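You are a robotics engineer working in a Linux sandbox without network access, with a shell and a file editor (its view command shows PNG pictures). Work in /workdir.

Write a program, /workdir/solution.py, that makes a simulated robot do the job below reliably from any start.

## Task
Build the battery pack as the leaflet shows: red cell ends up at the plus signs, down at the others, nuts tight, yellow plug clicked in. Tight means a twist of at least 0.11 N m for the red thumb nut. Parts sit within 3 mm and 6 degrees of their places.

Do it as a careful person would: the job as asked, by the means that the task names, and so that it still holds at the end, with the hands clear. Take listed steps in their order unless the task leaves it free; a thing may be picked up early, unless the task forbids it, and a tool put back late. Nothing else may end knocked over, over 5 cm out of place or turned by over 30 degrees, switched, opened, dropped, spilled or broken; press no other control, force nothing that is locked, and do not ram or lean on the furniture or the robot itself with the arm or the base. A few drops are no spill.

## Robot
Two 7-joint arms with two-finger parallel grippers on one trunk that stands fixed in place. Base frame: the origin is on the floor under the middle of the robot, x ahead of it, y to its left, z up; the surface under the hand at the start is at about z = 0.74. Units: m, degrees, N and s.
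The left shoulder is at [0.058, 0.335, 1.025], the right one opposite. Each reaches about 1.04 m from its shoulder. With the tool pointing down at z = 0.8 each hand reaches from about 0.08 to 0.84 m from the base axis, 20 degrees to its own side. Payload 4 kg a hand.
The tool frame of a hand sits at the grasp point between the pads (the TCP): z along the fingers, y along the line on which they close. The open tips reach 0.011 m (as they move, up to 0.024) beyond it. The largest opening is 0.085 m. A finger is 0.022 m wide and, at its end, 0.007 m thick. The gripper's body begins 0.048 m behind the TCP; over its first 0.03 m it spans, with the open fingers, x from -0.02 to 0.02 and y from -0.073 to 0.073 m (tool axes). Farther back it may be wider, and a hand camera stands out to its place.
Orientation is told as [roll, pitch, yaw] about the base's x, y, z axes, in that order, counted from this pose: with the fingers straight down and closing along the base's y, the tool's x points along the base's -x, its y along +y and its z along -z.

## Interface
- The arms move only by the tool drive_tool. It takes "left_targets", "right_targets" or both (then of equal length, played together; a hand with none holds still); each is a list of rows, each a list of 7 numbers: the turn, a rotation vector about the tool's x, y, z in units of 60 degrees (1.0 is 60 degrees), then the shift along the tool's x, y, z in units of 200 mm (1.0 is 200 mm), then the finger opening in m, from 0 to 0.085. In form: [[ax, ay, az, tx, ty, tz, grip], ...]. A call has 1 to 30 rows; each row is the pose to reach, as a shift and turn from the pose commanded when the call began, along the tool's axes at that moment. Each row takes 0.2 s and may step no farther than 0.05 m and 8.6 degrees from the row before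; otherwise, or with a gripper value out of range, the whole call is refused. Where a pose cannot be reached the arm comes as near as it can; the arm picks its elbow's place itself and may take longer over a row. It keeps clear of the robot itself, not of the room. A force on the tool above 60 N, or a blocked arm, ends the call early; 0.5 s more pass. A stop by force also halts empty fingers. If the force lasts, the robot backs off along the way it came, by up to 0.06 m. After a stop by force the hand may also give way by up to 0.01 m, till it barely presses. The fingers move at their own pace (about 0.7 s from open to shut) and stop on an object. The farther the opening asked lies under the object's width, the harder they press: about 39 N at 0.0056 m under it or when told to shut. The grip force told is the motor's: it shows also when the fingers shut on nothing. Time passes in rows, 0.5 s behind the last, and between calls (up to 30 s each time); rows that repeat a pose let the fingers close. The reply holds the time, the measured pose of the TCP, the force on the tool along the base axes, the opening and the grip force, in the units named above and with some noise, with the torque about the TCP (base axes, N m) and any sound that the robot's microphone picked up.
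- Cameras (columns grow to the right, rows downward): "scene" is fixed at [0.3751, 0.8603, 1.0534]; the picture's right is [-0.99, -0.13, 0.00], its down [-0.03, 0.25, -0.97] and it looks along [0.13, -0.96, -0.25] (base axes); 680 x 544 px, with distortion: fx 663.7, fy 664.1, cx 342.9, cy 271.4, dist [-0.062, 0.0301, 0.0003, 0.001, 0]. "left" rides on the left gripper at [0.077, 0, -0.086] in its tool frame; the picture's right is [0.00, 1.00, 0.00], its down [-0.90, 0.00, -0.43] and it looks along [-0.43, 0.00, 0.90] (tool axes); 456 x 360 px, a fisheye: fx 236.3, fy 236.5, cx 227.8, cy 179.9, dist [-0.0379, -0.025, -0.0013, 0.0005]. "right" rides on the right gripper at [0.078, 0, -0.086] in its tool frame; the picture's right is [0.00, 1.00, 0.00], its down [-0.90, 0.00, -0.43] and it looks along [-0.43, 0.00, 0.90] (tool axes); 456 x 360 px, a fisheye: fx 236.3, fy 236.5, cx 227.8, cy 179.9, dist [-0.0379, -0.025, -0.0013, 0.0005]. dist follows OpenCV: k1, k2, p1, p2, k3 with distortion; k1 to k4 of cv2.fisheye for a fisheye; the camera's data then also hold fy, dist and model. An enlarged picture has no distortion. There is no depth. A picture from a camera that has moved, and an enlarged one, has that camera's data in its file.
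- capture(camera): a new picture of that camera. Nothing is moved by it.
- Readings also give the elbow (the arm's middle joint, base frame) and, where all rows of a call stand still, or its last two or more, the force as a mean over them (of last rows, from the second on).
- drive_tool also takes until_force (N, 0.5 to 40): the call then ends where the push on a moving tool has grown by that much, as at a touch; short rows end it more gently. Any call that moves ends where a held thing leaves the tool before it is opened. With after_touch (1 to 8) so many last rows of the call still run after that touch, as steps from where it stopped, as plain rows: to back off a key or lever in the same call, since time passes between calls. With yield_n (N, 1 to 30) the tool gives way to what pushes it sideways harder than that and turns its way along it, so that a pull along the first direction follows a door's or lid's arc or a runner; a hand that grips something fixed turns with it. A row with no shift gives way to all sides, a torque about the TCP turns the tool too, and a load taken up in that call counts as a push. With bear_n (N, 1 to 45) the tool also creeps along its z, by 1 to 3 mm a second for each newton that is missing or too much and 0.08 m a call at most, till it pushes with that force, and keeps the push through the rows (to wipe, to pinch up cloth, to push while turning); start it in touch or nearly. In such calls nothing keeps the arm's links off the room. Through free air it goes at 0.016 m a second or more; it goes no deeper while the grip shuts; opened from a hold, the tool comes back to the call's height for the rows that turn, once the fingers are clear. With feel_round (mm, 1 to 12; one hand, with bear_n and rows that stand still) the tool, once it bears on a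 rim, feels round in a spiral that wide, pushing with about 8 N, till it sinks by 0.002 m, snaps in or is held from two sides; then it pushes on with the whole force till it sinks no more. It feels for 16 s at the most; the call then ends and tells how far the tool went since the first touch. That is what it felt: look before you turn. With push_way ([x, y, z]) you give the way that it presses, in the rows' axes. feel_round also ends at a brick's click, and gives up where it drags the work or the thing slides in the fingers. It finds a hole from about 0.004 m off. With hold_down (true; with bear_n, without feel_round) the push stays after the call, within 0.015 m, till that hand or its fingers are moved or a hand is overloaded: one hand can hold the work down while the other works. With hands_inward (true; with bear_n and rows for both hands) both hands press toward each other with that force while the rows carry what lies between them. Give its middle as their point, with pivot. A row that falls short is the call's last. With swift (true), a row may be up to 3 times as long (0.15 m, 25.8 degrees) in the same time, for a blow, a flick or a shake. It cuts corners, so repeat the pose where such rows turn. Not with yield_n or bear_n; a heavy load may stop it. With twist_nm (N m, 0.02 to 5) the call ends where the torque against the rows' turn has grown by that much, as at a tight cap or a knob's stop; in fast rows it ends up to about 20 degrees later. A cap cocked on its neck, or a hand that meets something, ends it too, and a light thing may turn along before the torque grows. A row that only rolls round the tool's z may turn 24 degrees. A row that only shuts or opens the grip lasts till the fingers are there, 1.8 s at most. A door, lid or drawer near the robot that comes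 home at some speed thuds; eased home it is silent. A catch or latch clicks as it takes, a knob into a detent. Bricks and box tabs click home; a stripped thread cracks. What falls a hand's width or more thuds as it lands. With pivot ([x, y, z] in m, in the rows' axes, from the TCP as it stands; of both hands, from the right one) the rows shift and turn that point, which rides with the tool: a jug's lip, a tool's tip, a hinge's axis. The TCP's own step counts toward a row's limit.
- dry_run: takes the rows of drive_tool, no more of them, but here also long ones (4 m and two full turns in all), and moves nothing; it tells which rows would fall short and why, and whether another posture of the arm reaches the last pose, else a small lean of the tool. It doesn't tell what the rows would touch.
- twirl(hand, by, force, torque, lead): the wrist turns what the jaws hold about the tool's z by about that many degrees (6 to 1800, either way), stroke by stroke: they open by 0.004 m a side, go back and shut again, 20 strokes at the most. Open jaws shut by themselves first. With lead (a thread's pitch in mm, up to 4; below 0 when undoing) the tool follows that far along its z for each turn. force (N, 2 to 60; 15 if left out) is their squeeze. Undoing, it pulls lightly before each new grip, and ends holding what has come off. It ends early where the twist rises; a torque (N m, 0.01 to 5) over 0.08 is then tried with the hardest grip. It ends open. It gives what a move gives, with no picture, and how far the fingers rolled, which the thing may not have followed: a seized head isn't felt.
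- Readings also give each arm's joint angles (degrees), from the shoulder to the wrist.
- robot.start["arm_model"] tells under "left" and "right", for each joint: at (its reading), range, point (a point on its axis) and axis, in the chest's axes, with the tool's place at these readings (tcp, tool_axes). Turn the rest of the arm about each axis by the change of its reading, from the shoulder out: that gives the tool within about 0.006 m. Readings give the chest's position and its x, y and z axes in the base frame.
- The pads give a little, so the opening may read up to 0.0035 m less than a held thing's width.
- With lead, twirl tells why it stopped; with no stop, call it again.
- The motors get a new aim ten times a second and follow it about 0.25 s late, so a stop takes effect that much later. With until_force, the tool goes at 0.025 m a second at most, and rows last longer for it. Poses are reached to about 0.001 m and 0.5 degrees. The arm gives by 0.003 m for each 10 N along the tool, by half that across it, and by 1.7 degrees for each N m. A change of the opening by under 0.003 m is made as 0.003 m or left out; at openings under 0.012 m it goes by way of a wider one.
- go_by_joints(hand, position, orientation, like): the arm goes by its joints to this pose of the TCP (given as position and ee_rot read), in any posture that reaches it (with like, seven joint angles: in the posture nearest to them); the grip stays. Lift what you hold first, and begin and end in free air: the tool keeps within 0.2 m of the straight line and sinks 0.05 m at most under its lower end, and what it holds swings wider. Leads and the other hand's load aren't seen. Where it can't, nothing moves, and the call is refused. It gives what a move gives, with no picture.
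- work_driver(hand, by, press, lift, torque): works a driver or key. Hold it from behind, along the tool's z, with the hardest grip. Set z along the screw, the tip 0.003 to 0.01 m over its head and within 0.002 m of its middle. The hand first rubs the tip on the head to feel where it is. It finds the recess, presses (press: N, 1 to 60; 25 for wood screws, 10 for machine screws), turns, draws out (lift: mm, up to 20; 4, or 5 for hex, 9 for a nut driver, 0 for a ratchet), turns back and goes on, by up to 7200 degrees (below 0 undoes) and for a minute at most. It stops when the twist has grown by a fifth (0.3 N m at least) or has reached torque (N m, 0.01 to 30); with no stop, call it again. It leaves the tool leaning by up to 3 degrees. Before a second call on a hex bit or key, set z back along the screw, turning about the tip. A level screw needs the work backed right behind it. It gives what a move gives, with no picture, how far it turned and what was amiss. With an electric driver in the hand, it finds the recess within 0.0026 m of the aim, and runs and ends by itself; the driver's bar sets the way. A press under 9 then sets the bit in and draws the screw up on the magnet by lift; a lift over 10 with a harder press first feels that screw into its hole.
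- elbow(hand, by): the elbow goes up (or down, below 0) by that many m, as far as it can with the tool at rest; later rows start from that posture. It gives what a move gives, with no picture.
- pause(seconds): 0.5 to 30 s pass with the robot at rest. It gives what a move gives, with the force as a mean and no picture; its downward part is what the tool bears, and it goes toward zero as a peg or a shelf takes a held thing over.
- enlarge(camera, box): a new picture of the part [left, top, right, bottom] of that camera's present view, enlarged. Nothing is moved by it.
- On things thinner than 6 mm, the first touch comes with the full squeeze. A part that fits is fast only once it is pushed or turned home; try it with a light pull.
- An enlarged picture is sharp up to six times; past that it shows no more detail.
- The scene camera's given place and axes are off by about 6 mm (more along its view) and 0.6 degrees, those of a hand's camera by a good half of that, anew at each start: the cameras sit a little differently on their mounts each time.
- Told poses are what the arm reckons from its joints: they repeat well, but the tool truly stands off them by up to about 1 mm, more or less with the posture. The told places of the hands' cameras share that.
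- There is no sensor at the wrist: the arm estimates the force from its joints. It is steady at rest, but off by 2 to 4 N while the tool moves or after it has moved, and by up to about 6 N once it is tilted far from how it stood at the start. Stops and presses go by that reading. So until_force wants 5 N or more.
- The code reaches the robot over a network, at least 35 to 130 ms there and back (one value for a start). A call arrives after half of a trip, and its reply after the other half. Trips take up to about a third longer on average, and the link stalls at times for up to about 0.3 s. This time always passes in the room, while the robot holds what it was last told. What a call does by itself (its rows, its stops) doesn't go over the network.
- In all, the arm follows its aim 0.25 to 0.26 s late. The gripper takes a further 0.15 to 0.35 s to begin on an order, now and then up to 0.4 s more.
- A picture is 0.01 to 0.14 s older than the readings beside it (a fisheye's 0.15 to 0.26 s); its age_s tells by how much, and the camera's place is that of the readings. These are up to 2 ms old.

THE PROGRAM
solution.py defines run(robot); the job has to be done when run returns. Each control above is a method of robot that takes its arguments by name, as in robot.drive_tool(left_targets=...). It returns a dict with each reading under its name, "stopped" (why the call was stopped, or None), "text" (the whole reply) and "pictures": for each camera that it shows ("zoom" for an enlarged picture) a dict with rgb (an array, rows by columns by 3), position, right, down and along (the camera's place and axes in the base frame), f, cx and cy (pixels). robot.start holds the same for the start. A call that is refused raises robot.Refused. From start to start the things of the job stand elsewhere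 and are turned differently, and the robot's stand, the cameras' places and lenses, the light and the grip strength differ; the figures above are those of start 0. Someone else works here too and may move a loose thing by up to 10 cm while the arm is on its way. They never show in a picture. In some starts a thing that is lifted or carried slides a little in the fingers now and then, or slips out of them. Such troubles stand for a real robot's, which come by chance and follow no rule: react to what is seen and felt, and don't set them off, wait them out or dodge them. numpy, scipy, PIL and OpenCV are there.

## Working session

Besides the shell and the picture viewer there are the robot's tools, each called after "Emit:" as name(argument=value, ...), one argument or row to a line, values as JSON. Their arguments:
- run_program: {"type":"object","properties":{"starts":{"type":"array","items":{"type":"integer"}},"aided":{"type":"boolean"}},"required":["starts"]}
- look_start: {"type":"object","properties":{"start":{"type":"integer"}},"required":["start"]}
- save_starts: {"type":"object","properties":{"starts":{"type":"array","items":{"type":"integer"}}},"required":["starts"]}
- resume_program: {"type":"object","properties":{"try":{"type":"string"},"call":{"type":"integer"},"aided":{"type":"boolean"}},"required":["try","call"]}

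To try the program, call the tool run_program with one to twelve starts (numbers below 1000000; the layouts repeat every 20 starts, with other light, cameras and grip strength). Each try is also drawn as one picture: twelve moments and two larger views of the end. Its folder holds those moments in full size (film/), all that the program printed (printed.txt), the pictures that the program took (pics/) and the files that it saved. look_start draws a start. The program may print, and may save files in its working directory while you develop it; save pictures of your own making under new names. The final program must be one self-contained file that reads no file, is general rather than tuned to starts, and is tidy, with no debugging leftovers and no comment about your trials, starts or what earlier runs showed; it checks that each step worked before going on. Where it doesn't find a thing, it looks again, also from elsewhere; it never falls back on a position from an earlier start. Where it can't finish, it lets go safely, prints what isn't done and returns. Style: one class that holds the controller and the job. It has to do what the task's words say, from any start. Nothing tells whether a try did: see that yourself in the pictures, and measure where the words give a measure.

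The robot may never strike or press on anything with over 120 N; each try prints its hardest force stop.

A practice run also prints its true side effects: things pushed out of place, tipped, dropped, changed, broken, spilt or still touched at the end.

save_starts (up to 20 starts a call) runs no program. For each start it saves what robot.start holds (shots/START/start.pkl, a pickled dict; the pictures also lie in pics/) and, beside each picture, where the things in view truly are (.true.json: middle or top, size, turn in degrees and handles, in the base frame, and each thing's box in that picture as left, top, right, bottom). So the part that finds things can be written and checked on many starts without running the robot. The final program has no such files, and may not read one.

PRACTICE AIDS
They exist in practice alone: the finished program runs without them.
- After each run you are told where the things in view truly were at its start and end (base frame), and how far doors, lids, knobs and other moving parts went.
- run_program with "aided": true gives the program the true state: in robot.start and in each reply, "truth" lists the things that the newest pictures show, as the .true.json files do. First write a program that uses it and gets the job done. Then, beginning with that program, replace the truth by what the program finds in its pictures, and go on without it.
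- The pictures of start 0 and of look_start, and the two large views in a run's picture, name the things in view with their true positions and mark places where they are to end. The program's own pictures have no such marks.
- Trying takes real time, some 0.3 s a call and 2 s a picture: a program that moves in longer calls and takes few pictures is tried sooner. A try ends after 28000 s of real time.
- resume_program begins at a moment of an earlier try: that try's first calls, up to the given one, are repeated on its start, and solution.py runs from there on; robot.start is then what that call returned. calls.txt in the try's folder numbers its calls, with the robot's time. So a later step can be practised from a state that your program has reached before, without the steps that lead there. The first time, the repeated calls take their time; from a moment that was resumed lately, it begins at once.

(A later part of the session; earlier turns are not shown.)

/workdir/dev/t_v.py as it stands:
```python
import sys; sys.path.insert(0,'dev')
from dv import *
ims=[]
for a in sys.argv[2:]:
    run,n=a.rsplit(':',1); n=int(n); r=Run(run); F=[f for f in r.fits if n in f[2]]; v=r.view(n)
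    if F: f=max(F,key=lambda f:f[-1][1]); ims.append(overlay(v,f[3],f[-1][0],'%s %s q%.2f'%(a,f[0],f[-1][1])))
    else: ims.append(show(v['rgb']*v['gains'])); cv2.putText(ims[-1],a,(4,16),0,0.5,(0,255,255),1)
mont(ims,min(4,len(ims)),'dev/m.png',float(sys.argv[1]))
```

```bash
cd /workdir && cat dev/exp_drop.py dev/lg.sh; cat dev/tail.py; for s in 600 616; do echo == $s; grep -nE "DROP|FAILED|PRINT" runs/019_start$s/log.txt | cut -c1-170; done
```

```text
# forced drops (practice only) + truth log
import random
NAMES = {'cell': 'green cell', 'frame': 'grey cell frame', 'link': 'copper link', 'cover': 'blue pack cover', 'nut': 'red thumb nut', 'plug': 'yellow arming plug'}
P_DROP, GO_ON = {'cell': .6, 'frame': .8, 'link': .8, 'cover': .8, 'nut': 1, 'plug': 1}, True
Dev0 = Dev
class Dev(Dev0):
    fuse = None; kind = None; known = set()
    def complete(s, kind, seat):
        s.kind = kind; s.fuse = None
        if random.random() < P_DROP[kind]:
            s.which = random.choice(['left', 'right']) if kind in TAKING_GRIPS else None
            s.fuse = random.uniform(20, 135) if s.which == 'right' else random.uniform(50, 430)
        ok = super().complete(kind, seat); s.fuse = None
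        if not ok: log('FAILED', kind); s.attempt(s.recover, True)
        return ok or (GO_ON and kind != 'cell')
    def tell(s, r):
        for t in r.get('truth') or []:
            key = (t['name'], *[round(c * 200) for c in t['centre']], round(t.get('tilt', 0) / 8))
            if key not in s.known and t['name'] == NAMES.get(s.kind) and not any(s.held.values()):
                log('   TRUE', t['name'], (apply(inverse(s.holder), t['centre']) / MM).round(), 'yaw', round(t['yaw'] - heading(s.holder)), 'tilt', t.get('tilt'), t.get('foot_top_z'))
            s.known.add(key)
    def call(s, control, **a):
        h = 'left' if 'left_targets' in a else 'right'
        if control == 'drive_tool' and 'bear_n' not in a and s.held[h] and s.fuse is not None and s.which in (None, h) and not all(s.held.values()):
            rows = a[h + '_targets']; inv = inverse(s.held[h].grasp)
            at = lambda r: inverse(s.holder) @ s.aim[h] @ pose(np.array(r[3:6]) * .2, turn(np.array(r[:3]) * 60)) @ inv
            P = np.array([at(r)[:3, 3] for r in [[0] * 7] + rows]) / MM; way = np.cumsum(np.linalg.norm(np.diff(P, axis=0), axis=1))
            if s.fuse < way[-1]:
                k = max(int(np.searchsorted(way, s.fuse)) - 1, 0); s.fuse = None; rows = [list(r) for r in (rows + [rows[-1]] * 4)[:min(k + 4, 30)]]
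                for r in rows[k:]: r[6] = (s.held[h].width + 6) * MM
                log('DROP', s.held[h].kind, h, fmt(at(rows[min(k + 1, 29)])))
                super().call(control, **{h + '_targets': rows})
                r = super().call(control, **{h + '_targets': [[0] * 7] * 6}); held = s.held[h]; s.held[h] = None
                s.tell(super().call('capture', camera='scene')); s.views[s.n] = {'gains': 1, 'hands': []}; s.held[h] = held
                return {**r, 'stopped': 'dropped'}
            s.fuse -= way[-1]
        r = super().call(control, **a); s.tell(r)
        return r
VARIATIONS = VARIATIONS[:5]
_loud = print
def print(*a, **k):
    if 'file' in k or not a[0].startswith('Trouble'): return _loud(*a, **k)
    _print('PRINT', *a, file=LOG)
#!/bin/bash
# lg.sh RUN:START FROMLINE TOLINE [grep -v pattern]
f=runs/${1/:/_start}/log.txt
sed -n "$2,$3p" $f | grep -v "${4:-fit_fallen\|settled}" | sed 's/ T \[[^]]*\]//; s/ J([^)]*)//; s/<fetch_upright//; s/<fetch_u[a-z]*//; s/: the force on the tool changed.*/ FORCE/; s/; the commanded pose is now.*//' | cut -c1-220


# ---- DEV ----
import pickle, os, sys, time, traceback
np.set_printoptions(precision=2, suppress=True, linewidth=200)
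LOG = open('log.txt', 'w', buffering=1)
def log(*a): print(*a, file=LOG)
def fmt(T): return '[%s | %s]' % (' '.join('%.2f' % v for v in T[:3, 3] / MM), ' '.join('%.1f' % v for v in rotation_of(T[:3, :3])))
DEV = None
_fit = fit
def fit(views, shape, start, slack, axes=np.eye(3), reaches=(24, 16, 8, 4, 3)):
    r = _fit(views, shape, start, slack, axes, reaches)
    who = sys._getframe(1).f_code.co_name
    if who != 'best_fit': note(who, views, shape, start, slack, axes, reaches, r, 1)
    return r
def note(who, views, shape, start, slack, axes, reaches, r, count):
    name = next((k for k, p in PARTS.items() if any(shape[0] is piece for piece in p.shape + p.shows)), 'feat')
    log('   fit', who, name, [v['n'] for v in views], 'x%d q %.2f' % (count, r[1]), fmt(r[0]), 'd', fmt(inverse(start) @ r[0]))
    DEV.fits.append((who, name, [v['n'] for v in views], shape, start, slack, axes, reaches, r))
_best_fit = best_fit
def best_fit(views, shape, starts, slack, axes=np.eye(3), reaches=(24, 16, 8, 4, 3)):
    used = []
    def each():
        for s in starts: used.append(s); yield s
    r = _best_fit(views, shape, each(), slack, axes, reaches)
    f = sys._getframe(1); who = f.f_code.co_name
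    if who == 'fit_loose': who = f.f_back.f_code.co_name
    note(who, views, shape, used[0], slack, axes, reaches, r, len(used))
    return r
_print = print
def print(*a, **k):
    if 'file' in k: return _print(*a, **k)
    _print(*a, **k); _print('PRINT', *a, file=LOG)
class Dev(PackBuilder):
    def __init__(s, robot):
        global DEV; DEV = s
        s.n = 0; s.fits = []; s.views = {}; s.states = {}
        super().__init__(robot)
    def call(s, control, **a):
        s.n += 1; r = super().call(control, **a)
        odd = [l for l in r['text'].split('\n') if l and not l.startswith(('left_', 'right_', 'chest', 't:')) and 'allow a turn' not in l]
        if control not in ('capture', 'enlarge'):
            h = a.get('hand') or ('left' if 'left_targets' in a else 'right')
            f = sys._getframe(1); names = []
            while f and f.f_code.co_name not in ('build', 'run', 'install', 'attempt'): names.append(f.f_code.co_name); f = f.f_back
            if f is None or True: log('%d t%.0f' % (s.n, r['t']), '<'.join(n for n in dict.fromkeys(names) if n not in ('call', 'drive', 'move', '<lambda>', 'make_room_for', 'prepare'))[:34], h[0], len(a.get(h + '_targets', [])), (np.array(r[h + '_position']) * 1000).round(1), r[h + '_ee_rot'], 'F', r[h + '_contact_force'], 'T', r[h + '_torque'], 'o%.1f' % (r[h + '_opening'] * 1000), 'J(%s)' % ' '.join('%.0f' % v for v in r[h + '_joint angles']), [o[:400] for o in odd] or '')
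        return r
    def view(s, hand, picture):
        v = super().view(hand, picture); v['n'] = s.n
        s.views[s.n] = {**{k: x for k, x in v.items() if k not in ('smooth', 'rgb', 'fingers')}, 'hand': hand, 'hands': [(s.tool(h), s.readings[h + '_opening'] / MM) for h in SIDES], 'gains': np.array(s.cameras[hand].gains), 'tool': s.tool(hand), 'holder': s.holder, 'leaflet': s.leaflet, 'pack': s.pack}
        return v
    def settle(s, hand, target):
        try: super().settle(hand, target)
        finally: log('   settled %.2f mm %.2f deg' % gap(s.tool(hand), target))
    def calibrate(s, hand):
        try: super().calibrate(hand)
        finally: log('CAL', hand, fmt(s.cameras[hand].correction), 'holder', fmt(s.holder), s.cameras[hand].gains)
    def pick(s, found, choice):
        log('PICK', found.kind, fmt(found.part), choice.hand, 'cost %.1f' % choice.cost, fmt(choice.grasp @ pose(axes=DOWN))); super().pick(found, choice)
    def spot(s, view, kind):
        r = super().spot(view, kind); log('   spot', kind, view['n'], [fmt(g) for g in r]); return r
    def measure_held(s, hand, *a, **k):
        r = super().measure_held(hand, *a, **k); log('   held', fmt(pose(axes=DOWN) @ inverse(s.held[hand].grasp))); return r
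    def shortfall(s, hand, goal):
        r = super().shortfall(hand, goal); e = apply(inverse(s.holder), [s.held_part(hand)[:3, 3], goal[:3, 3]]) / MM
        if sys._getframe(1).f_code.co_name == 'enter': log('   dip', s.held[hand].kind, 'lag %.2f' % (r - PARTS[s.held[hand].kind].dip), 'off %.2f %.2f' % tuple((e[0] - e[1])[:2]))
        return r
    def push_home(s, hand, goal):
        try: super().push_home(hand, goal)
        finally:
            if s.held[hand]: log('   short %.2f' % (s.height(s.held_part(hand)) - s.height(goal)), 'snapped', s.snapped)
    def find_at_seat(s, *a):
        r = super().find_at_seat(*a); log('   seated', r[1]); return r
    def complete(s, kind, seat):
        s.states[s.n] = pickle.dumps(dict(aim=s.aim, opening=s.opening, held=s.held, holder=s.holder, leaflet=s.leaflet, pack=s.pack, plus=s.plus, cams={h: (c.correction, c.gains, c.mount, {k: (v if k != 'rgb' else v.shape) for k, v in c.lens.items()}) for h, c in s.cameras.items()}, index=next(i for i, (k, q) in enumerate(PackBuilder.steps(s)) if k == kind and np.allclose(q, seat))))
        log('=== STEP', kind, fmt(seat), 'after call', s.n, 't %.0f cpu %.0f' % (s.readings['t'], time.process_time())); return super().complete(kind, seat)
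    def prepare(s):
        s.first = 0
        if not RESUME: return super().prepare()
        st = pickle.loads(RESUME[1]); s.n = RESUME[0]; s.first = st['index']; s.plus = st.get('plus', [True, False] * 3); s.wound = set()
        for k in ('aim', 'opening', 'held', 'holder', 'leaflet', 'pack'): setattr(s, k, st[k])
        for h, (c, g, m, lens) in st['cams'].items(): s.cameras[h] = SimpleNamespace(correction=c, gains=g, mount=m, lens={**lens, 'rgb': np.zeros(lens['rgb'])})
    def steps(s): return super().steps()[s.first:STOP]
def run(robot):
    if RESUME:
        lens = dict(position=np.zeros(3), right=X, down=Y, along=Z)
        robot.start['pictures'] = {h: lens for h in SIDES}
    d = Dev(robot)
    try: d.build()
    except Exception: log(traceback.format_exc()); raise
    finally: pickle.dump((d.views, d.fits, d.states), open('dev.pkl', 'wb'))
== 600
210:DROP cell right [-39.26 -54.73 57.82 | -127.2 0.0 127.3]
214:PRINT Trouble: the cell slipped out of the right hand.
504:DROP frame right [125.09 -104.92 69.69 | 0.2 -0.1 8.1]
508:PRINT Trouble: the frame slipped out of the right hand.
588:PRINT Trouble: the frame isn't seen in its seat.
689:PRINT Trouble: no frame was found that can be picked up.
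771:PRINT Trouble: no frame was found that can be picked up.
838:PRINT Trouble: no frame was found that can be picked up.
839:FAILED frame
856:DROP link right [317.28 91.66 38.10 | -0.1 0.0 133.4]
860:PRINT Trouble: the link slipped out of the right hand.
921:PRINT Trouble: the link isn't seen in its seat.
935:PRINT Trouble: the holder couldn't be measured.
945:PRINT Trouble: the holder couldn't be measured.
955:PRINT Trouble: the holder couldn't be measured.
956:FAILED link
967:PRINT Trouble: the holder couldn't be measured.
977:PRINT Trouble: the holder couldn't be measured.
987:PRINT Trouble: the holder couldn't be measured.
997:PRINT Trouble: the holder couldn't be measured.
1007:PRINT Trouble: the holder couldn't be measured.
1008:FAILED link
1019:PRINT Trouble: the holder couldn't be measured.
1029:PRINT Trouble: the holder couldn't be measured.
1039:PRINT Trouble: the holder couldn't be measured.
1049:PRINT Trouble: the holder couldn't be measured.
1059:PRINT Trouble: the holder couldn't be measured.
1060:FAILED link
1071:PRINT Trouble: the holder couldn't be measured.
1081:PRINT Trouble: the holder couldn't be measured.
1091:PRINT Trouble: the holder couldn't be measured.
1101:PRINT Trouble: the holder couldn't be measured.
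1111:PRINT Trouble: the holder couldn't be measured.
1112:FAILED cover
1121:PRINT Trouble: the holder couldn't be measured.
1128:PRINT Trouble: the holder couldn't be measured.
1135:PRINT Trouble: the holder couldn't be measured.
1142:PRINT Trouble: the holder couldn't be measured.
1149:PRINT Trouble: the holder couldn't be measured.
1150:FAILED nut
1159:PRINT Trouble: the holder couldn't be measured.
1166:PRINT Trouble: the holder couldn't be measured.
1173:PRINT Trouble: the holder couldn't be measured.
1180:PRINT Trouble: the holder couldn't be measured.
1187:PRINT Trouble: the holder couldn't be measured.
1188:FAILED nut
1196:PRINT Trouble: the holder couldn't be measured.
1203:PRINT Trouble: the holder couldn't be measured.
1210:PRINT Trouble: the holder couldn't be measured.
1217:PRINT Trouble: the holder couldn't be measured.
1224:PRINT Trouble: the holder couldn't be measured.
1225:FAILED plug
1226:PRINT The pack is built.
== 616
62:DROP cell right [-65.00 -80.00 57.00 | 0.0 -90.0 0.0]
66:PRINT Trouble: the cell slipped out of the right hand.
361:DROP cell left [-182.06 -65.54 49.53 | 0.1 0.1 85.9]
365:PRINT Trouble: the cell slipped out of the left hand.
601:DROP cell left [-12.86 -81.25 64.02 | -63.7 -2.8 163.4]
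605:PRINT Trouble: the cell slipped out of the left hand.
764:DROP cell right [36.64 -79.99 62.62 | -104.1 -0.3 146.5]
768:PRINT Trouble: the cell slipped out of the right hand.
783:PRINT Trouble: no cell was found that can be picked up.
956:DROP frame right [139.06 -104.99 59.39 | 0.0 -0.1 8.5]
960:PRINT Trouble: the frame slipped out of the right hand.
1037:PRINT Trouble: the frame isn't seen in its seat.
1073:PRINT Trouble: the right arm was stopped in row 25 (right hand): the force on the tool passed its limit at 66 N (the readings are from after the stop); the commanded
1168:PRINT Trouble: no frame was found that can be picked up.
1200:PRINT Trouble: the right arm was stopped in row 27 (right hand): the force on the tool passed its limit at 68 N (the readings are from after the stop); the commanded
1201:FAILED frame
1221:DROP link right [-52.07 -54.79 72.87 | -0.1 -0.1 -180.0]
1225:PRINT Trouble: the link slipped out of the right hand.
1341:PRINT Trouble: the right hand doesn't reach its place.
1354:PRINT Trouble: the right hand doesn't reach its place.
1413:PRINT Trouble: the right hand doesn't reach its place.
1422:PRINT Trouble: something is in the way of the link.
1482:PRINT Trouble: the right hand doesn't reach its place.
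1483:FAILED link
1537:DROP link right [52.04 -23.27 73.02 | 0.0 0.0 -180.0]
1542:PRINT Trouble: the link slipped out of the right hand.
1624:PRINT Trouble: the link doesn't find its way into its seat.
1662:PRINT Trouble: the link doesn't find its way into its seat.
1745:PRINT Trouble: the link doesn't find its way into its seat.
1783:PRINT Trouble: the link doesn't find its way into its seat.
1789:FAILED link
1810:DROP cover right [323.30 -17.38 38.24 | 0.2 0.1 132.7]
1814:PRINT Trouble: the cover slipped out of the right hand.
1889:PRINT Trouble: the cover doesn't find its way into its seat.
1927:PRINT Trouble: the cover doesn't find its way into its seat.
2009:PRINT Trouble: the cover doesn't find its way into its seat.
2046:PRINT Trouble: the cover doesn't find its way into its seat.
2053:FAILED cover
2072:DROP nut left [-238.90 -80.06 38.04 | -0.1 -0.1 -160.5]
2076:PRINT Trouble: the nut slipped out of the left hand.
2112:PRINT Trouble: the left hand missed the nut.
2191:PRINT Trouble: the right hand missed the nut.
2229:PRINT Trouble: the left hand missed the nut.
2286:PRINT Trouble: the right hand missed the nut.
2289:FAILED nut
2326:PRINT Trouble: the left hand missed the nut.
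2384:PRINT Trouble: the right hand missed the nut.
2422:PRINT Trouble: the left hand missed the nut.
2478:PRINT Trouble: the left hand missed the nut.
2537:PRINT Trouble: the right hand missed the nut.
2540:FAILED nut
2557:DROP plug left [-32.31 -89.70 88.80 | 22.0 -28.3 -47.9]
2561:PRINT Trouble: the plug slipped out of the left hand.
2607:PRINT Trouble: the right hand doesn't see the offered plug.
2627:PRINT Trouble: something is in the way of the plug.
2639:PRINT Trouble: something is in the way of the plug.
2652:PRINT Trouble: the holder couldn't be measured.
2653:FAILED plug
2654:PRINT The pack is built.
```

```bash
cd /workdir && dev/lg.sh 019:600 500 615
```

```text
349 t619 close_on<pick<fetch r 5 [ 446.8 -280.5  767.6] [0.3, -0.2, -77.5] F [0.4, 0.3, -1.2] o46.3 
350 t621 set_fingers<take_hold<close_on<pic r 1 [ 446.7 -280.4  767.6] [0.3, -0.2, -77.5] F [0.8, 0.5, -1.4] o35.9 
351 t622 lift<pick<fetch r 4 [ 446.5 -280.6  792.7] [0.3, -0.2, -77.5] F [1.1, 0.4, -3.4] o35.9 
DROP frame right [125.09 -104.92 69.69 | 0.2 -0.1 8.1]
352 t625 travel<line_up r 12 [492.3 -96.3 846.5] [0.4, -0.2, -89.8] F [0.9, 0.9, -1.6] o42.4 
353 t627 travel<line_up r 6 [492.3 -96.3 846.5] [0.4, -0.1, -89.8] F [0.7, 0.5, -1.4] o0.0 
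   TRUE grey cell frame [ 131. -104.    6.] yaw 9 tilt 0 [0.74, 0.754]
PRINT Trouble: the frame slipped out of the right hand.
355 t630 travel<search<fetch r 9 [ 556.2 -124.3 1024.1] [0.0, -0.1, -89.7] F [-1.1, 0.7, -1.6] o0.0 
   spot frame 356 ['[497.00 -140.41 740.75 | -0.0 0.0 -87.1]']
357 t633 travel<look<examine<search<fetch r 7 [475.2 -80.8 944.5] [-0.2, 0.4, -70.1] F [-0.1, -0.5, -0.3] o0.0 
   spot frame 358 ['[491.25 -103.75 740.76 | -0.0 0.0 -87.1]']
359 t636 travel<look<examine<search<fetch r 4 [469.7 -43.9 945.2] [-0.2, 0.3, -70.0] F [0.1, -0.1, -1.1] o0.0 
   spot frame 360 ['[488.53 -100.49 740.76 | -0.0 0.0 -95.1]']
362 t639 travel<look<examine<search<fetch r 6 [ 500.1 -130.5  944.6] [-0.2, 0.2, -70.0] F [0.6, -0.1, -0.4] o0.0 
365 t647 travel<search<fetch r 11 [ 566.3 -355.5 1024.1] [0.1, 0.2, -89.7] F [-0.9, 0.3, -1.9] o0.0 
   spot frame 366 ['[498.68 -188.75 740.75 | -0.0 0.0 -83.1]']
367 t651 travel<look<examine<search<fetch r 11 [ 477.7 -129.   944.1] [-0.1, -0.2, -70.1] F [0.1, -0.4, -1.4] o0.0 
   spot frame 368 ['[493.74 -143.13 740.75 | -0.0 0.0 -87.1]']
369 t654 travel<look<examine<search<fetch r 5 [472.1 -83.4 943.9] [-0.1, -0.1, -70.1] F [0.5, 0.2, 0.1] o0.0 
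   spot frame 370 ['[491.25 -103.75 740.76 | -0.0 0.0 -87.1]']
372 t657 travel<look<examine<search<fetch r 5 [ 502.5 -134.2  944.6] [-0.1, -0.2, -70.1] F [-0.1, 0.7, -0.7] o0.0 
PICK frame [485.22 -91.84 740.74 | 0.0 0.0 -85.7] right cost 0.0 [0.00 0.00 26.96 | 0.0 0.0 0.0]
375 t666 travel<pick<fetch r 8 [485.6 -92.  817.6] [0.2, 0.2, -85.6] F [0.8, 1.3, -0.9] o46.3 
   fit pick frame [376, 377] x7 q 0.67 [485.59 -91.91 740.69 | 0.0 -0.0 -86.1] d [0.10 0.36 -0.05 | 0.0 -0.0 -0.4]
378 t668 close_on<pick<fetch r 7 [485.3 -91.7 787.2] [0.1, 0.1, -86.1] F [0.8, 0.2, -1.0] o46.3 
379 t669 settle<close_on<pick<fetch r 2 [485.7 -91.7 787.7] [0.1, 0.2, -86.1] F [0.6, 0.3, -1.0] o46.3 
380 t671 close_on<pick<fetch r 6 [485.9 -92.4 768.1] [0.1, 0.1, -86.1] F [0.0, 0.1, -1.3] o46.3 
381 t673 set_fingers<take_hold<close_on<pic r 1 [485.7 -92.2 768.1] [0.1, 0.2, -86.1] F [-0.2, 0.2, -1.1] o35.9 
382 t674 lift<pick<fetch r 4 [485.4 -91.6 793.7] [0.2, 0.2, -86.1] F [0.1, -0.1, -2.0] o35.9 
383 t676 travel<line_up r 10 [499.5 -13.2 864.1] [-0.1, -0.1, -95.3] F [0.5, -0.3, -1.7] o35.9 
   fit measure_held frame [384, 385] x25 q 0.68 [499.14 -12.59 836.71 | -0.3 0.0 -95.4] d [-0.62 -0.37 -0.43 | -0.1 -0.1 -0.1]
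   held [-0.62 -0.37 -27.39 | -0.1 -0.1 -0.1]
386 t680 line_up r 5 [562.8 -19.1 864.5] [0.0, 0.0, -95.0] F [0.4, -0.6, -2.2] o35.9 
387 t683 line_up r 14 [604.2 -22.8 843.1] [0.0, 0.0, -95.0] F [0.0, -0.1, -0.6] o35.9 
388 t684 settle<line_up r 2 [604.3 -22.9 841.3] [0.0, 0.0, -95.0] F [0.7, 0.3, -0.9] o35.9 
389 t687 enter r 10 [604.5 -23.1 834.8] [0.0, 0.1, -95.0] F [0.3, -0.6, -1.4] o35.9 
   dip frame lag 0.34 off -0.12 0.19
390 t689 push_home r 9 [604.7 -23.2 820.1] [0.1, 0.3, -94.9] F [1.3, -0.5, -2.5] o35.9 ["stopped in row 9 (right hand) FORCE
391 t693 bear<push_home r 15 [605.1 -24.1 816. ] [0.3, 0.5, -95.1] F [-2.2, -4.1, 14.3] o35.9 
392 t696 bear<push_home r 15 [605.5 -24.5 814.8] [0.2, 0.5, -95.3] F [-4.5, -5.0, 19.4] o35.9 
   short 2.68 snapped False
393 t698 set_fingers<let_go r 1 [606.  -24.5 814.9] [0.2, 0.6, -95.3] F [0.2, 0.1, -1.0] o46.3 
394 t700 lift r 9 [605.3 -22.7 854.3] [-0.1, 0.1, -94.9] F [1.3, 0.1, -0.9] o46.3 
395 t702 lift r 4 [605.8 -24.7 860.1] [0.2, 0.7, -95.5] F [0.7, 0.3, -1.6] o46.3 
   fit find_at_seat frame [396, 397] x11 q 0.43 [603.25 -23.41 785.35 | 1.5 1.5 -95.0] d [0.97 -0.65 0.62 | -0.0 1.9 0.1]
   seated False
398 t704 travel<look_over_seat r 6 [603.2 -71.4 894.3] [0.2, 0.2, -90.0] F [-0.6, 1.2, -1.2] o46.3 
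401 t709 travel<look_over_seat r 20 [606.9 -22.5 894. ] [0.0, -0.1, 0.0] F [-0.9, -0.3, -1.7] o46.3 
   fit find_at_seat frame [399, 400, 402, 403] x11 q 0.42 [603.53 -24.15 786.71 | 2.2 3.1 -95.0] d [1.67 -0.31 1.98 | -0.7 3.3 0.1]
   seated False
PRINT Trouble: the frame isn't seen in its seat.
404 t715 travel<look_over_seat<retake r 20 [603.5 -71.2 894.1] [0.0, 0.0, -90.1] F [0.8, 1.1, -1.2] o46.3 
407 t720 travel<look_over_seat<retake r 20 [607.7 -22.9 894.6] [-0.1, -0.1, 0.1] F [0.7, 0.9, -0.6] o46.3 
   fit find_at_seat frame [405, 406, 408, 409] x11 q 0.43 [603.85 -24.22 786.72 | 2.9 2.2 -95.0] d [1.72 0.02 1.99 | 0.3 3.2 0.1]
   seated False
410 t725 travel<locate r 20 [612.   -6.8 906.6] [0.0, 0.0, -89.8] F [-0.1, 2.0, -1.2] o46.3 
412 t728 travel<locate r 11 [ 595.5 -190.   906.3] [0.0, 0.0, -89.8] F [-0.1, 0.7, -0.9] o46.3 
   fit locate feat [411, 413] x1 q 0.96 [604.03 -21.56 740.73 | -0.0 0.0 -95.1] d [-0.94 -0.03 0.00 | -0.0 -0.0 0.0]
414 t731 travel<search<fetch r 10 [ 564.9  -33.1 1024.1] [0.0, 0.0, -89.8] F [-0.6, 0.3, -1.7] o46.3 
   spot frame 415 ['[640.27 -188.47 740.71 | 0.0 0.0 -19.1]']
416 t735 travel<look<examine<search<fetch r 10 [ 662.1 -128.8  944.4] [0.0, 0.1, -110.2] F [-0.5, 0.5, -1.6] o46.3 
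   spot frame 417 ['[643.63 -50.21 740.72 | -0.0 0.0 -95.1]']
418 t739 travel<search<fetch r 12 [ 573.4 -264.9 1024. ] [0.1, 0.1, -90.2] F [-0.4, 0.3, -1.4] o46.3 
   spot frame 419 ['[612.75 -327.56 740.71 | 0.0 0.0 80.9]']
420 t742 travel<look<examine<search<fetch r 6 [ 634.  -267.8  944. ] [0.0, 0.0, -109.8] F [-0.8, 0.4, -0.8] o46.3 
   spot frame 421 ['[613.55 -318.60 740.71 | 0.0 0.0 80.9]']
423 t746 travel<look<examine<search<fetch r 10 [ 601.7 -348.6  944. ] [0.0, 0.0, -109.8] F [-1.0, -0.3, -0.1] o46.3 
```

```bash
cd /workdir && export OMP_NUM_THREADS=1; dev/lg.sh 019:600 485 500 | grep -i "fit\|PICK"; python3 dev/t_v.py 1 019:600:376 019:600:384 019:600:396 019:600:397 019:600:399 019:600:402
```

```text
   fit locate feat [336, 338] x1 q 0.91 [603.97 -22.50 740.73 | -0.0 0.0 -95.1] d [0.58 0.24 0.00 | -0.0 0.0 -0.0]
   fit examine frame [343] x1 q 0.92 [446.63 -280.66 740.44 | -0.1 0.1 -77.8] d [1.79 -5.33 -0.32 | -0.1 -0.0 1.3]
PICK frame [446.63 -280.66 740.44 | 0.0 0.0 -77.8] right cost 0.0 [0.00 0.00 26.96 | 0.0 0.0 0.0]
344 t614 travel<pick<fetch r 7 [ 446.7 -281.3  817.4] [-0.1, -0.2, -78.0] F [0.4, -0.5, 0.3] o46.3 
   fit pick frame [345, 346] x1 q 0.89 [446.88 -280.57 740.62 | -0.0 0.0 -77.8] d [-0.03 0.26 0.18 | -0.0 0.0 0.0]
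347 t616 close_on<pick<fetch r 6 [ 447.5 -281.5  787.3] [-0.2, -0.3, -78.0] F [0.5, 0.4, -1.0] o46.3 
348 t617 settle<close_on<pick<fetch r 2 [ 447.1 -280.1  787.3] [-0.1, -0.2, -78.0] F [-0.3, -0.7, -0.9] o46.3 
```

View /workdir/dev/m.png

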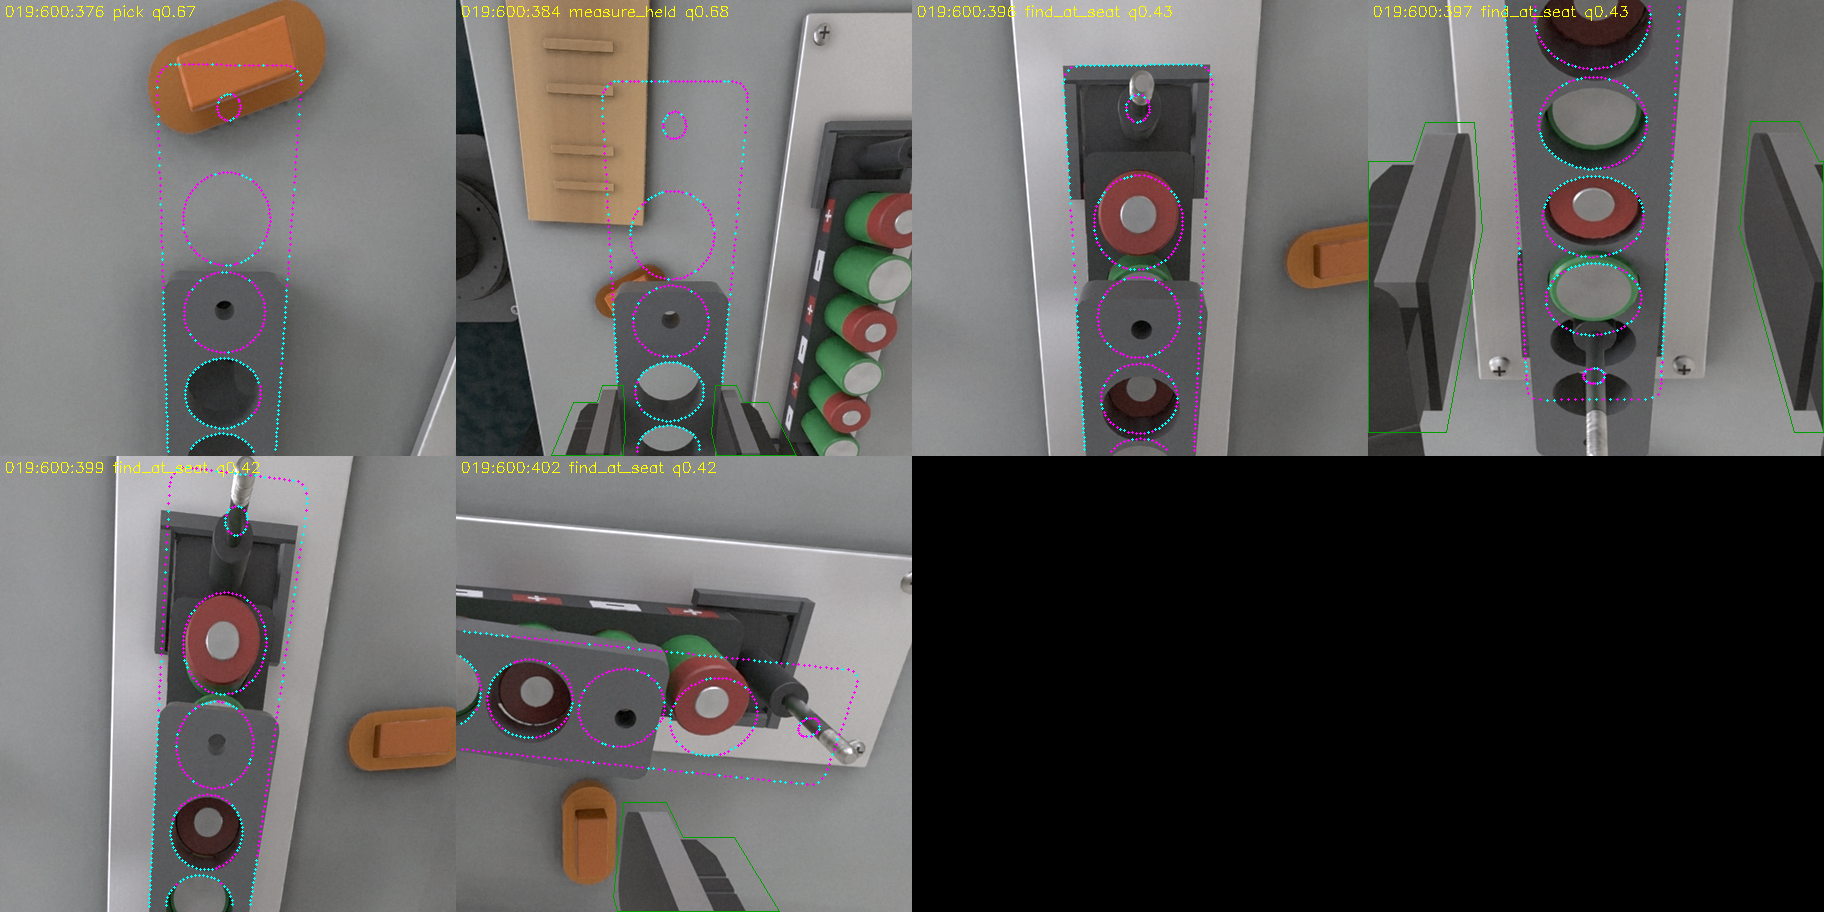

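```bash
cd /workdir && export OMP_NUM_THREADS=1; dev/lg.sh 019:616 955 1040 | grep -i "fit\|PICK \|spot\|TRUE\|DROP\|dip\|short" | cut -c1-160; for w in examine pick measure_held find_at_seat; do for k in frame cover; do echo $w $k $(cat runs/01[489]_start*/log.txt | grep "fit $w $k" | sed 's/.* q \([0-9.]*\) .*/\1/' | sort -n | uniq -c | awk '{printf "%s:%s ", $2,$1}'); done; done
```

```text
DROP frame right [139.06 -104.99 59.39 | 0.0 -0.1 8.5]
   TRUE grey cell frame [ 157. -105.    7.] yaw 15 tilt 0 [0.74, 0.754]
   spot frame 488 ['[432.79 -211.44 739.80 | 0.0 0.0 -76.3]']
   spot frame 490 ['[422.12 -177.98 739.80 | 0.0 0.0 -84.3]']
   spot frame 492 ['[406.18 -126.30 739.80 | 0.0 0.0 -72.3]']
   spot frame 498 ['[437.58 -241.65 739.80 | 0.0 0.0 -76.3]']
   spot frame 500 ['[424.52 -193.09 739.80 | 0.0 0.0 -76.3]']
   spot frame 502 ['[411.57 -141.53 739.80 | 0.0 0.0 -76.3]']
PICK frame [407.93 -136.76 744.41 | 0.0 0.0 102.1] right cost 13.3 [-25.00 0.00 26.96 | 0.0 0.0 180.0]
   fit pick frame [508, 509] x7 q 0.68 [409.67 -136.91 741.73 | 0.5 -0.9 102.9] d [-0.52 -1.67 -2.68 | -0.4 -0.8 0.8]
   fit measure_held frame [516, 517] x25 q 0.73 [432.96 -58.34 834.33 | 0.1 0.1 87.6] d [-1.38 0.09 -1.77 | 0.2 -0.1 -0.2]
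   dip frame lag 0.22 off -0.15 -0.82
   short 3.46 snapped False
   fit find_at_seat frame [527, 528] x11 q 0.54 [538.09 -62.02 798.87 | 0.7 -0.9 -92.1] d [0.49 0.23 15.07 | 1.0 -0.1 0.2]
   fit find_at_seat frame [530, 531, 533, 534] x11 q 0.55 [537.72 -62.51 787.21 | 2.2 1.3 -92.0] d [0.99 -0.11 3.40 | 0.5 2.2 0.3]
   fit find_at_seat frame [536, 537, 539, 540] x11 q 0.57 [537.80 -61.08 824.05 | 0.5 -0.2 -92.2] d [-0.44 -0.10 40.25 | 0.5 0.2 0.1]
examine frame 0.34:1 0.49:1 0.81:1 0.82:2 0.83:3 0.84:1 0.85:1 0.86:1 0.87:3 0.88:2 0.89:3 0.90:4 0.91:4 0.92:2 0.93:2 0.94:3 0.95:1 0.96:1 0.98:1
examine cover 0.80:1 0.82:1 0.86:1 0.94:1 0.98:1 0.99:11 1.00:15
pick frame 0.67:1 0.68:1 0.84:1 0.85:1 0.86:2 0.88:5 0.89:5 0.90:7 0.91:3 0.92:4 0.93:7 0.94:2 0.95:2 0.96:2 0.98:1
pick cover 0.72:1 0.75:1 0.81:1 0.84:1 0.87:1 0.95:1 0.99:20 1.00:21
measure_held frame 0.68:1 0.73:1 0.82:1 0.85:1 0.86:1 0.87:4 0.88:2 0.89:2 0.90:7 0.91:7 0.92:6 0.93:2 0.94:1
measure_held cover 0.85:1 0.86:1 0.91:1 0.92:1 0.93:1 0.94:3 0.95:4 0.96:1 0.98:5 0.99:3 1.00:12
find_at_seat frame 0.39:1 0.42:1 0.43:2 0.49:1 0.54:1 0.55:1 0.57:1 0.82:1 0.85:1 0.88:1 0.89:1 0.90:6 0.91:2 0.92:6 0.93:5 0.94:3 0.95:1 0.96:2
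find_at_seat cover 0.93:1 0.95:2 0.96:9 0.97:14 0.98:3
```

```bash
cd /workdir && for s in 608 612 615 614; do echo == $s; grep -nE "STEP plug" runs/019_start$s/log.txt | cut -c1-60; n=$(grep -nE "STEP plug" runs/019_start$s/log.txt | cut -d: -f1); tail -n +$n runs/019_start$s/log.txt | grep -E "DROP|FAILED|PRINT|TRUE|PICK " | cut -c1-170; done; cat dev/t_v.py dev/t_ff.py
```

```text
== 608
1309:=== STEP plug [116.00 0.00 22.00 | 0.0 -90.0 0.0] after
PICK plug [510.87 148.18 747.10 | 0.0 0.0 -65.8] left cost 7.4 [-13.00 0.00 20.00 | 0.0 0.0 0.0]
DROP plug right [55.75 -78.56 56.85 | -67.2 -41.5 -58.5]
   TRUE yellow arming plug [-16. -75.   6.] yaw 57 tilt 90 [0.74, 0.752]
PRINT Trouble: the plug slipped out of the right hand.
PICK plug [476.25 -56.24 746.37 | 0.0 0.0 143.4] left cost 25.8 [-6.66 0.00 22.10 | 0.0 16.0 0.0]
   TRUE yellow arming plug [-17. -75.   6.] yaw -26 tilt 90 [0.74, 0.752]
PRINT Trouble: the left hand missed the plug.
PICK plug [476.81 -55.82 746.36 | 0.0 0.0 144.0] left cost 26.2 [-6.66 0.00 22.10 | 0.0 16.0 0.0]
PRINT Trouble: the left hand missed the plug.
PICK plug [476.47 -55.81 746.37 | 0.0 0.0 144.0] left cost 25.5 [-6.66 0.00 22.10 | 0.0 16.0 0.0]
PRINT Trouble: the left hand missed the plug.
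PICK plug [476.47 -55.77 746.37 | 0.0 0.0 144.1] left cost 25.5 [-6.66 0.00 22.10 | 0.0 16.0 0.0]
PRINT Trouble: the left hand missed the plug.
FAILED plug
PRINT The pack is built.
== 612
1653:=== STEP plug [116.00 0.00 22.00 | 0.0 -90.0 0.0] after
PICK plug [733.83 144.21 745.89 | 0.0 0.0 -43.3] left cost 41.9 [-13.00 0.00 20.00 | 0.0 0.0 0.0]
DROP plug right [116.28 -54.66 48.10 | -127.4 -0.0 -127.2]
   TRUE yellow arming plug [116. -63.  20.] yaw 1 tilt 0 [0.74, 0.78]
PRINT Trouble: the plug slipped out of the right hand.
PRINT Trouble: the plug can't be gripped where it is.
PRINT Trouble: the plug can't be gripped where it is.
PRINT Trouble: the plug can't be gripped where it is.
PRINT Trouble: the plug can't be gripped where it is.
FAILED plug
PRINT The pack is built.
== 615
1216:=== STEP plug [116.00 0.00 22.00 | 0.0 -90.0 0.0] after
PICK plug [581.15 127.35 746.83 | 0.0 0.0 -84.8] left cost 4.4 [-13.00 0.00 20.00 | 0.0 0.0 0.0]
DROP plug left [-0.00 -80.00 65.00 | -0.0 -45.0 -0.0]
   TRUE yellow arming plug [-63. -60.   9.] yaw 141 tilt 90 [0.74, 0.76]
PRINT Trouble: the plug slipped out of the left hand.
PICK plug [445.02 17.35 750.68 | 39.5 102.7 102.9] left cost 66.3 [7.51 13.49 -16.34 | -107.2 107.3 33.9]
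   TRUE yellow arming plug [-70. -59.   9.] yaw 130 tilt 91 [0.74, 0.761]
PRINT Trouble: the left hand missed the plug.
PICK plug [444.71 21.48 750.67 | -47.5 -95.6 95.6] right cost 56.8 [7.51 -13.48 16.35 | 27.4 -27.4 87.0]
   TRUE yellow arming plug [-75. -58.   9.] yaw 121 tilt 91 [0.74, 0.76]
PRINT Trouble: the right hand missed the plug.
PRINT Trouble: the right arm is at its limit.
PICK plug [445.12 26.04 750.68 | 53.6 89.3 89.4] right cost 53.7 [7.50 13.49 -16.35 | -107.3 107.3 33.8]
   TRUE yellow arming plug [-79. -56.   9.] yaw 111 tilt 90 [0.74, 0.76]
PRINT Trouble: the right hand missed the plug.
PICK plug [445.80 30.24 750.68 | -59.5 -82.7 82.8] right cost 40.6 [7.50 -13.48 16.36 | 27.4 -27.4 86.9]
   TRUE yellow arming plug [-84. -53.   9.] yaw 101 tilt 91 [0.74, 0.761]
PRINT Trouble: the right hand missed the plug.
FAILED plug
PRINT The pack is built.
== 614
1432:=== STEP plug [116.00 0.00 22.00 | 0.0 -90.0 0.0] after
PICK plug [745.33 88.92 746.57 | 0.0 0.0 120.3] left cost 7.9 [-10.01 0.00 21.30 | 0.0 8.0 0.0]
DROP plug right [35.13 -78.93 59.88 | -42.3 -45.8 -35.0]
   TRUE yellow arming plug [ 158. -306. -735.] yaw -58 tilt 90 [0.0, 0.012]
PRINT Trouble: the plug slipped out of the right hand.
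PRINT Trouble: no plug was found that can be picked up.
PRINT Trouble: no plug was found that can be picked up.
PRINT Trouble: no plug was found that can be picked up.
PRINT Trouble: no plug was found that can be picked up.
FAILED plug
PRINT The pack is built.
import sys; sys.path.insert(0,'dev')
from dv import *
ims=[]
for a in sys.argv[2:]:
    run,n=a.rsplit(':',1); n=int(n); r=Run(run); F=[f for f in r.fits if n in f[2]]; v=r.view(n)
    if F: f=max(F,key=lambda f:f[-1][1]); ims.append(overlay(v,f[3],f[-1][0],'%s %s q%.2f'%(a,f[0],f[-1][1])))
    else: ims.append(show(v['rgb']*v['gains'])); cv2.putText(ims[-1],a,(4,16),0,0.5,(0,255,255),1)
mont(ims,min(4,len(ims)),'dev/m.png',float(sys.argv[1]))
import sys,re,time; sys.path.insert(0,'dev')
from dv import *
from multiprocessing import Pool
def cases(pat,kind):
    for d in sorted(glob.glob('runs/'+pat)):
        try: L=open(d+'/log.txt').read()
        except OSError: continue
        for a,b in dict.fromkeys(re.findall(r'fit_fallen %s \[(\d+), (\d+)\]'%kind,L)): yield d[5:8]+':'+d[14:],kind,int(a),int(b)
def one(c):
    cv2.setNumThreads(1)
    run,kind,a,bb=c; r=Run(run); b=r.builder(a); b.spilled={kind}; b.fitted=[]
    w=max(n for n in r.views if n<a and r.views[n].get('model')=='fisheye'); va,vb=r.view(a),r.view(bb)
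    g=min(b.spot(r.view(w),kind),key=lambda g:np.linalg.norm(project(va,g[:3,3])-228))
    t=time.time(); V=[va,vb][::ORDER]; T,q=b.fit_fallen(V,kind,g)
    up=T if T[2,2]>0 else fit(V,PARTS[kind].shape,turned_about(T,apply(T,PARTS[kind].centre),180*T[:3,0]),(6,6,6,1,1,1))[0]
    fs=[] if PARTS[kind].face is None else [round(float(np.percentile(x,4)/np.median(x)),2) for x in (sample(v['smooth'],project(v,apply(up,PARTS[kind].face))[None])[0,:,0] for v in V)]
    ims=[]
    for v in (va,vb):
        im=overlay(v,PARTS[kind].shape,T); p=project(v,apply(T,block(*PARTS[kind].extent))); h=int(max(np.ptp(p,axis=0))*0.6)+4
        ims.append(cv2.resize(cv2.getRectSubPix(im,(2*h,2*h),tuple(p.mean(0))),(130,130),interpolation=cv2.INTER_AREA))
    im=np.hstack(ims); cv2.putText(im,'%s %d t%.0f'%(run[4:],a,tilt(kind,T)),(2,11),0,0.4,(0,255,255),1)
    return im,'%s %d q%.2f tilt %.0f low %.1f c %s face %s %.0fs'%(run,a,q,tilt(kind,T),(lowest(kind,T)-b.holder[2,3])/MM,(apply(T,PARTS[kind].centre)/MM).round(1),fs,time.time()-t)
ORDER=int(sys.argv[3])
R=Pool(2).map(one,list(cases(sys.argv[1],sys.argv[2])))
print('\n'.join(x[1] for x in R)); mont([x[0] for x in R],5,'dev/m.png')
```

```bash
cd /workdir && n=$(grep -n "DROP plug" runs/019_start608/log.txt | cut -d: -f1); dev/lg.sh 019:608 $n $((n+52)) | cut -c1-170 | head -24; echo; n=$(grep -n "DROP plug" runs/019_start612/log.txt | cut -d: -f1); dev/lg.sh 019:612 $n $((n+12)) | cut -c1-170;  echo; n=$(grep -n "DROP plug" runs/019_start615/log.txt | cut -d: -f1); dev/lg.sh 019:615 $n $((n+52)) | cut -c1-170 | head -24
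```

```text
DROP plug right [55.75 -78.56 56.85 | -67.2 -41.5 -58.5]
721 t1562 travel<line_up r 16 [ 458.7 -144.9  825.7] [-21.4, -3.8, 166.6] F [0.4, -0.7, -0.5] o25.9 
722 t1565 travel<line_up r 6 [ 458.9 -144.9  825.8] [-21.4, -3.7, 166.7] F [0.7, -0.7, -0.4] o0.0 
   TRUE yellow arming plug [-16. -75.   6.] yaw 57 tilt 90 [0.74, 0.752]
PRINT Trouble: the plug slipped out of the right hand.
724 t1570 travel<park<search<fetch r 18 [ 380.6 -430.9  999.1] [0.0, 0.4, -119.8] F [0.4, 0.6, 0.8] o0.0 
725 t1574 travel<search<fetch l 16 [ 502.9  -36.7 1023.4] [0.1, 0.1, 89.7] F [2.0, 1.8, -1.1] o25.9 
   spot plug 726 ['[469.15 -51.10 746.39 | 0.0 0.0 -35.9]']
727 t1576 travel<look<examine<search<fetch<f l 8 [477.9 -74.  869.6] [0.0, -0.1, 110.0] F [2.1, 1.2, -1.0] o25.9 
   spot plug 728 ['[468.99 -49.91 746.39 | 0.0 0.0 -39.1]']
730 t1578 travel<look<examine<search<fetch<f l 7 [454.1  -7.7 870. ] [0.0, -0.1, 110.1] F [1.8, 1.2, -0.8] o25.9 
PICK plug [476.25 -56.24 746.37 | 0.0 0.0 143.4] left cost 25.8 [-6.66 0.00 22.10 | 0.0 16.0 0.0]
733 t1591 travel<pick<fetch l 13 [482.3 -59.8 818.8] [0.1, 16.0, 143.6] F [2.0, 0.5, 0.0] o25.9 
   fit pick plug [734] x7 q 0.75 [475.21 -55.27 747.46 | -8.3 3.0 143.3] d [1.41 -0.16 1.09 | 0.2 6.7 0.2]
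735 t1593 close_on<pick<fetch l 6 [481.8 -59.1 789.3] [0.1, 16.0, 143.6] F [2.4, -0.1, -0.4] o25.9 
736 t1594 settle<close_on<pick<fetch l 2 [480.6 -59.4 789.3] [0.1, 16.1, 143.6] F [2.5, 0.3, -1.1] o25.9 
737 t1596 close_on<pick<fetch l 5 [480.9 -59.3 769.4] [0.1, 16.0, 143.6] F [2.3, 0.9, -1.1] o25.9 
738 t1597 set_fingers<take_hold<close_on<pic l 1 [480.9 -59.3 769.4] [0.1, 16.0, 143.6] F [2.4, 0.8, -0.9] o20.0 
   TRUE yellow arming plug [-17. -75.   6.] yaw -26 tilt 90 [0.74, 0.752]
739 t1598 set_fingers<take_hold<close_on<pic l 1 [480.9 -59.3 769.4] [0.1, 16.0, 143.6] F [2.4, 0.7, -1.0] o26.5 
740 t1599 take_hold<close_on<pick<fetch<fetc l 2 [471.7 -53.3 808.5] [0.1, 16.0, 143.6] F [3.4, 0.8, -1.0] o26.5 
PRINT Trouble: the left hand missed the plug.
741 t1604 travel<search<fetch l 15 [ 510.    53.3 1024.2] [-0.4, -0.1, 90.2] F [1.9, 1.1, -0.9] o26.5 
   spot plug 742 ['[469.05 -51.83 746.39 | 0.0 0.0 -35.5]']

DROP plug right [116.28 -54.66 48.10 | -127.4 -0.0 -127.2]
894 t2011 line_up r 4 [ 648.7 -159.7  818.7] [0.0, -14.6, 95.3] F [-0.6, -1.2, -0.6] o25.7 
895 t2013 line_up r 6 [ 649.7 -159.2  819.1] [0.0, -14.6, 95.3] F [-0.3, -2.0, -0.7] o0.0 
   TRUE yellow arming plug [116. -63.  20.] yaw 1 tilt 0 [0.74, 0.78]
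PRINT Trouble: the plug slipped out of the right hand.
897 t2020 travel<look_over_seat<retake r 30 [ 559.7 -207.3  893. ] [0.1, 0.7, -96.8] F [-0.2, -1.2, -0.3] o0.0 
898 t2022 travel<look_over_seat<retake r 8 [ 689.2 -198.4  893. ] [-0.1, 0.0, -90.3] F [-1.6, -1.6, 0.8] o0.0 
900 t2028 travel<look_over_seat<retake r 24 [ 694.1 -150.   893.1] [0.1, 0.2, -0.1] F [-1.0, -1.7, 0.5] o0.0 
   fit find_at_seat plug [899, 901] x4 q 0.54 [688.61 -148.32 750.60 | -66.5 -63.2 -62.0] d [-11.26 -1.59 1.25 | -0.4 4.1 7.5]
   seated False
PRINT Trouble: the plug can't be gripped where it is.
902 t2033 travel<look_over_seat<retake r 24 [ 689.5 -198.   893.6] [0.0, 0.1, -90.1] F [-0.9, -1.7, 0.9] o0.0 
904 t2039 travel<look_over_seat<retake r 24 [ 693.6 -149.3  893.7] [0.1, -0.2, -0.1] F [-0.1, -1.3, -1.6] o0.0 

DROP plug left [-0.00 -80.00 65.00 | -0.0 -45.0 -0.0]
709 t1482 travel l 19 [417.9 -16.4 810.9] [0.0, -45.0, -92.7] F [-1.3, -4.9, -1.4] o22.0 
710 t1485 travel l 6 [417.9 -16.4 810.8] [-0.1, -45.0, -92.7] F [-1.3, -4.8, -1.3] o0.0 
   TRUE yellow arming plug [-63. -60.   9.] yaw 141 tilt 90 [0.74, 0.76]
PRINT Trouble: the plug slipped out of the left hand.
712 t1492 travel<search<fetch l 30 [ 452.9   -7.2 1010.4] [1.5, 4.0, 107.2] F [-0.5, -3.5, -0.7] o0.0 
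713 t1494 travel<search<fetch l 6 [ 457.    -5.9 1022.9] [0.1, 0.1, 90.0] F [-1.0, -2.0, -1.7] o0.0 
   spot plug 714 ['[437.95 24.91 746.67 | -0.0 -0.0 -40.6]']
715 t1496 travel<look<examine<search<fetch<f l 8 [446.5   1.2 868.8] [-0.1, 0.2, 110.0] F [0.5, -2.3, -0.2] o0.0 
   spot plug 716 ['[436.97 27.19 746.67 | -0.0 -0.0 -45.0]']
718 t1499 travel<look<examine<search<fetch<f l 7 [421.7  68.7 869.4] [-0.1, 0.2, 110.0] F [0.2, -1.5, -2.7] o0.0 
721 t1512 travel<free_spot<relay<fetch<fetch l 19 [442.4 -39.5 982.9] [0.2, -0.1, 0.2] F [0.2, -2.6, -1.7] o0.0 
PICK plug [445.02 17.35 750.68 | 39.5 102.7 102.9] left cost 66.3 [7.51 13.49 -16.34 | -107.2 107.3 33.9]
723 t1519 travel<pick<relay<fetch l 30 [432.8  -0.8 910.9] [-35.8, 24.3, 167.6] F [0.2, -3.1, 1.1] o49.7 
724 t1522 travel<pick<relay<fetch l 14 [428.5  10.7 813.9] [0.0, 55.0, -132.3] F [1.3, -2.6, 1.5] o49.7 
   fit pick plug [725] x1 q 0.90 [445.04 17.48 750.68 | 39.4 102.8 103.0] d [0.07 -0.00 0.11 | 0.0 0.2 0.0]
726 t1524 close_on<pick<relay<fetch l 6 [428.9  10.  783.6] [-0.1, 55.1, -131.8] F [2.7, -2.2, 0.7] o49.7 
727 t1525 settle<close_on<pick<relay<fetch<f l 2 [428.8   9.9 784.1] [0.0, 55.0, -131.8] F [2.7, -2.2, 1.0] o49.7 
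728 t1527 close_on<pick<relay<fetch l 5 [427.9   9.5 764.6] [0.2, 55.0, -131.7] F [0.7, -2.4, 5.1] o49.7 
729 t1529 set_fingers<take_hold<close_on<pic l 1 [428.6  10.3 765.5] [0.2, 55.1, -131.7] F [2.0, -2.5, 5.4] o33.3 
   TRUE yellow arming plug [-70. -59.   9.] yaw 130 tilt 91 [0.74, 0.761]
730 t1530 set_fingers<take_hold<close_on<pic l 1 [428.1  10.4 764.1] [0.1, 55.1, -131.8] F [1.1, -1.0, 2.7] o49.7 
731 t1531 take_hold<close_on<pick<relay<fetc l 2 [406.2 -14.5 787.7] [0.2, 55.1, -131.8] F [1.0, -2.3, 2.1] o49.7 
PRINT Trouble: the left hand missed the plug.
```

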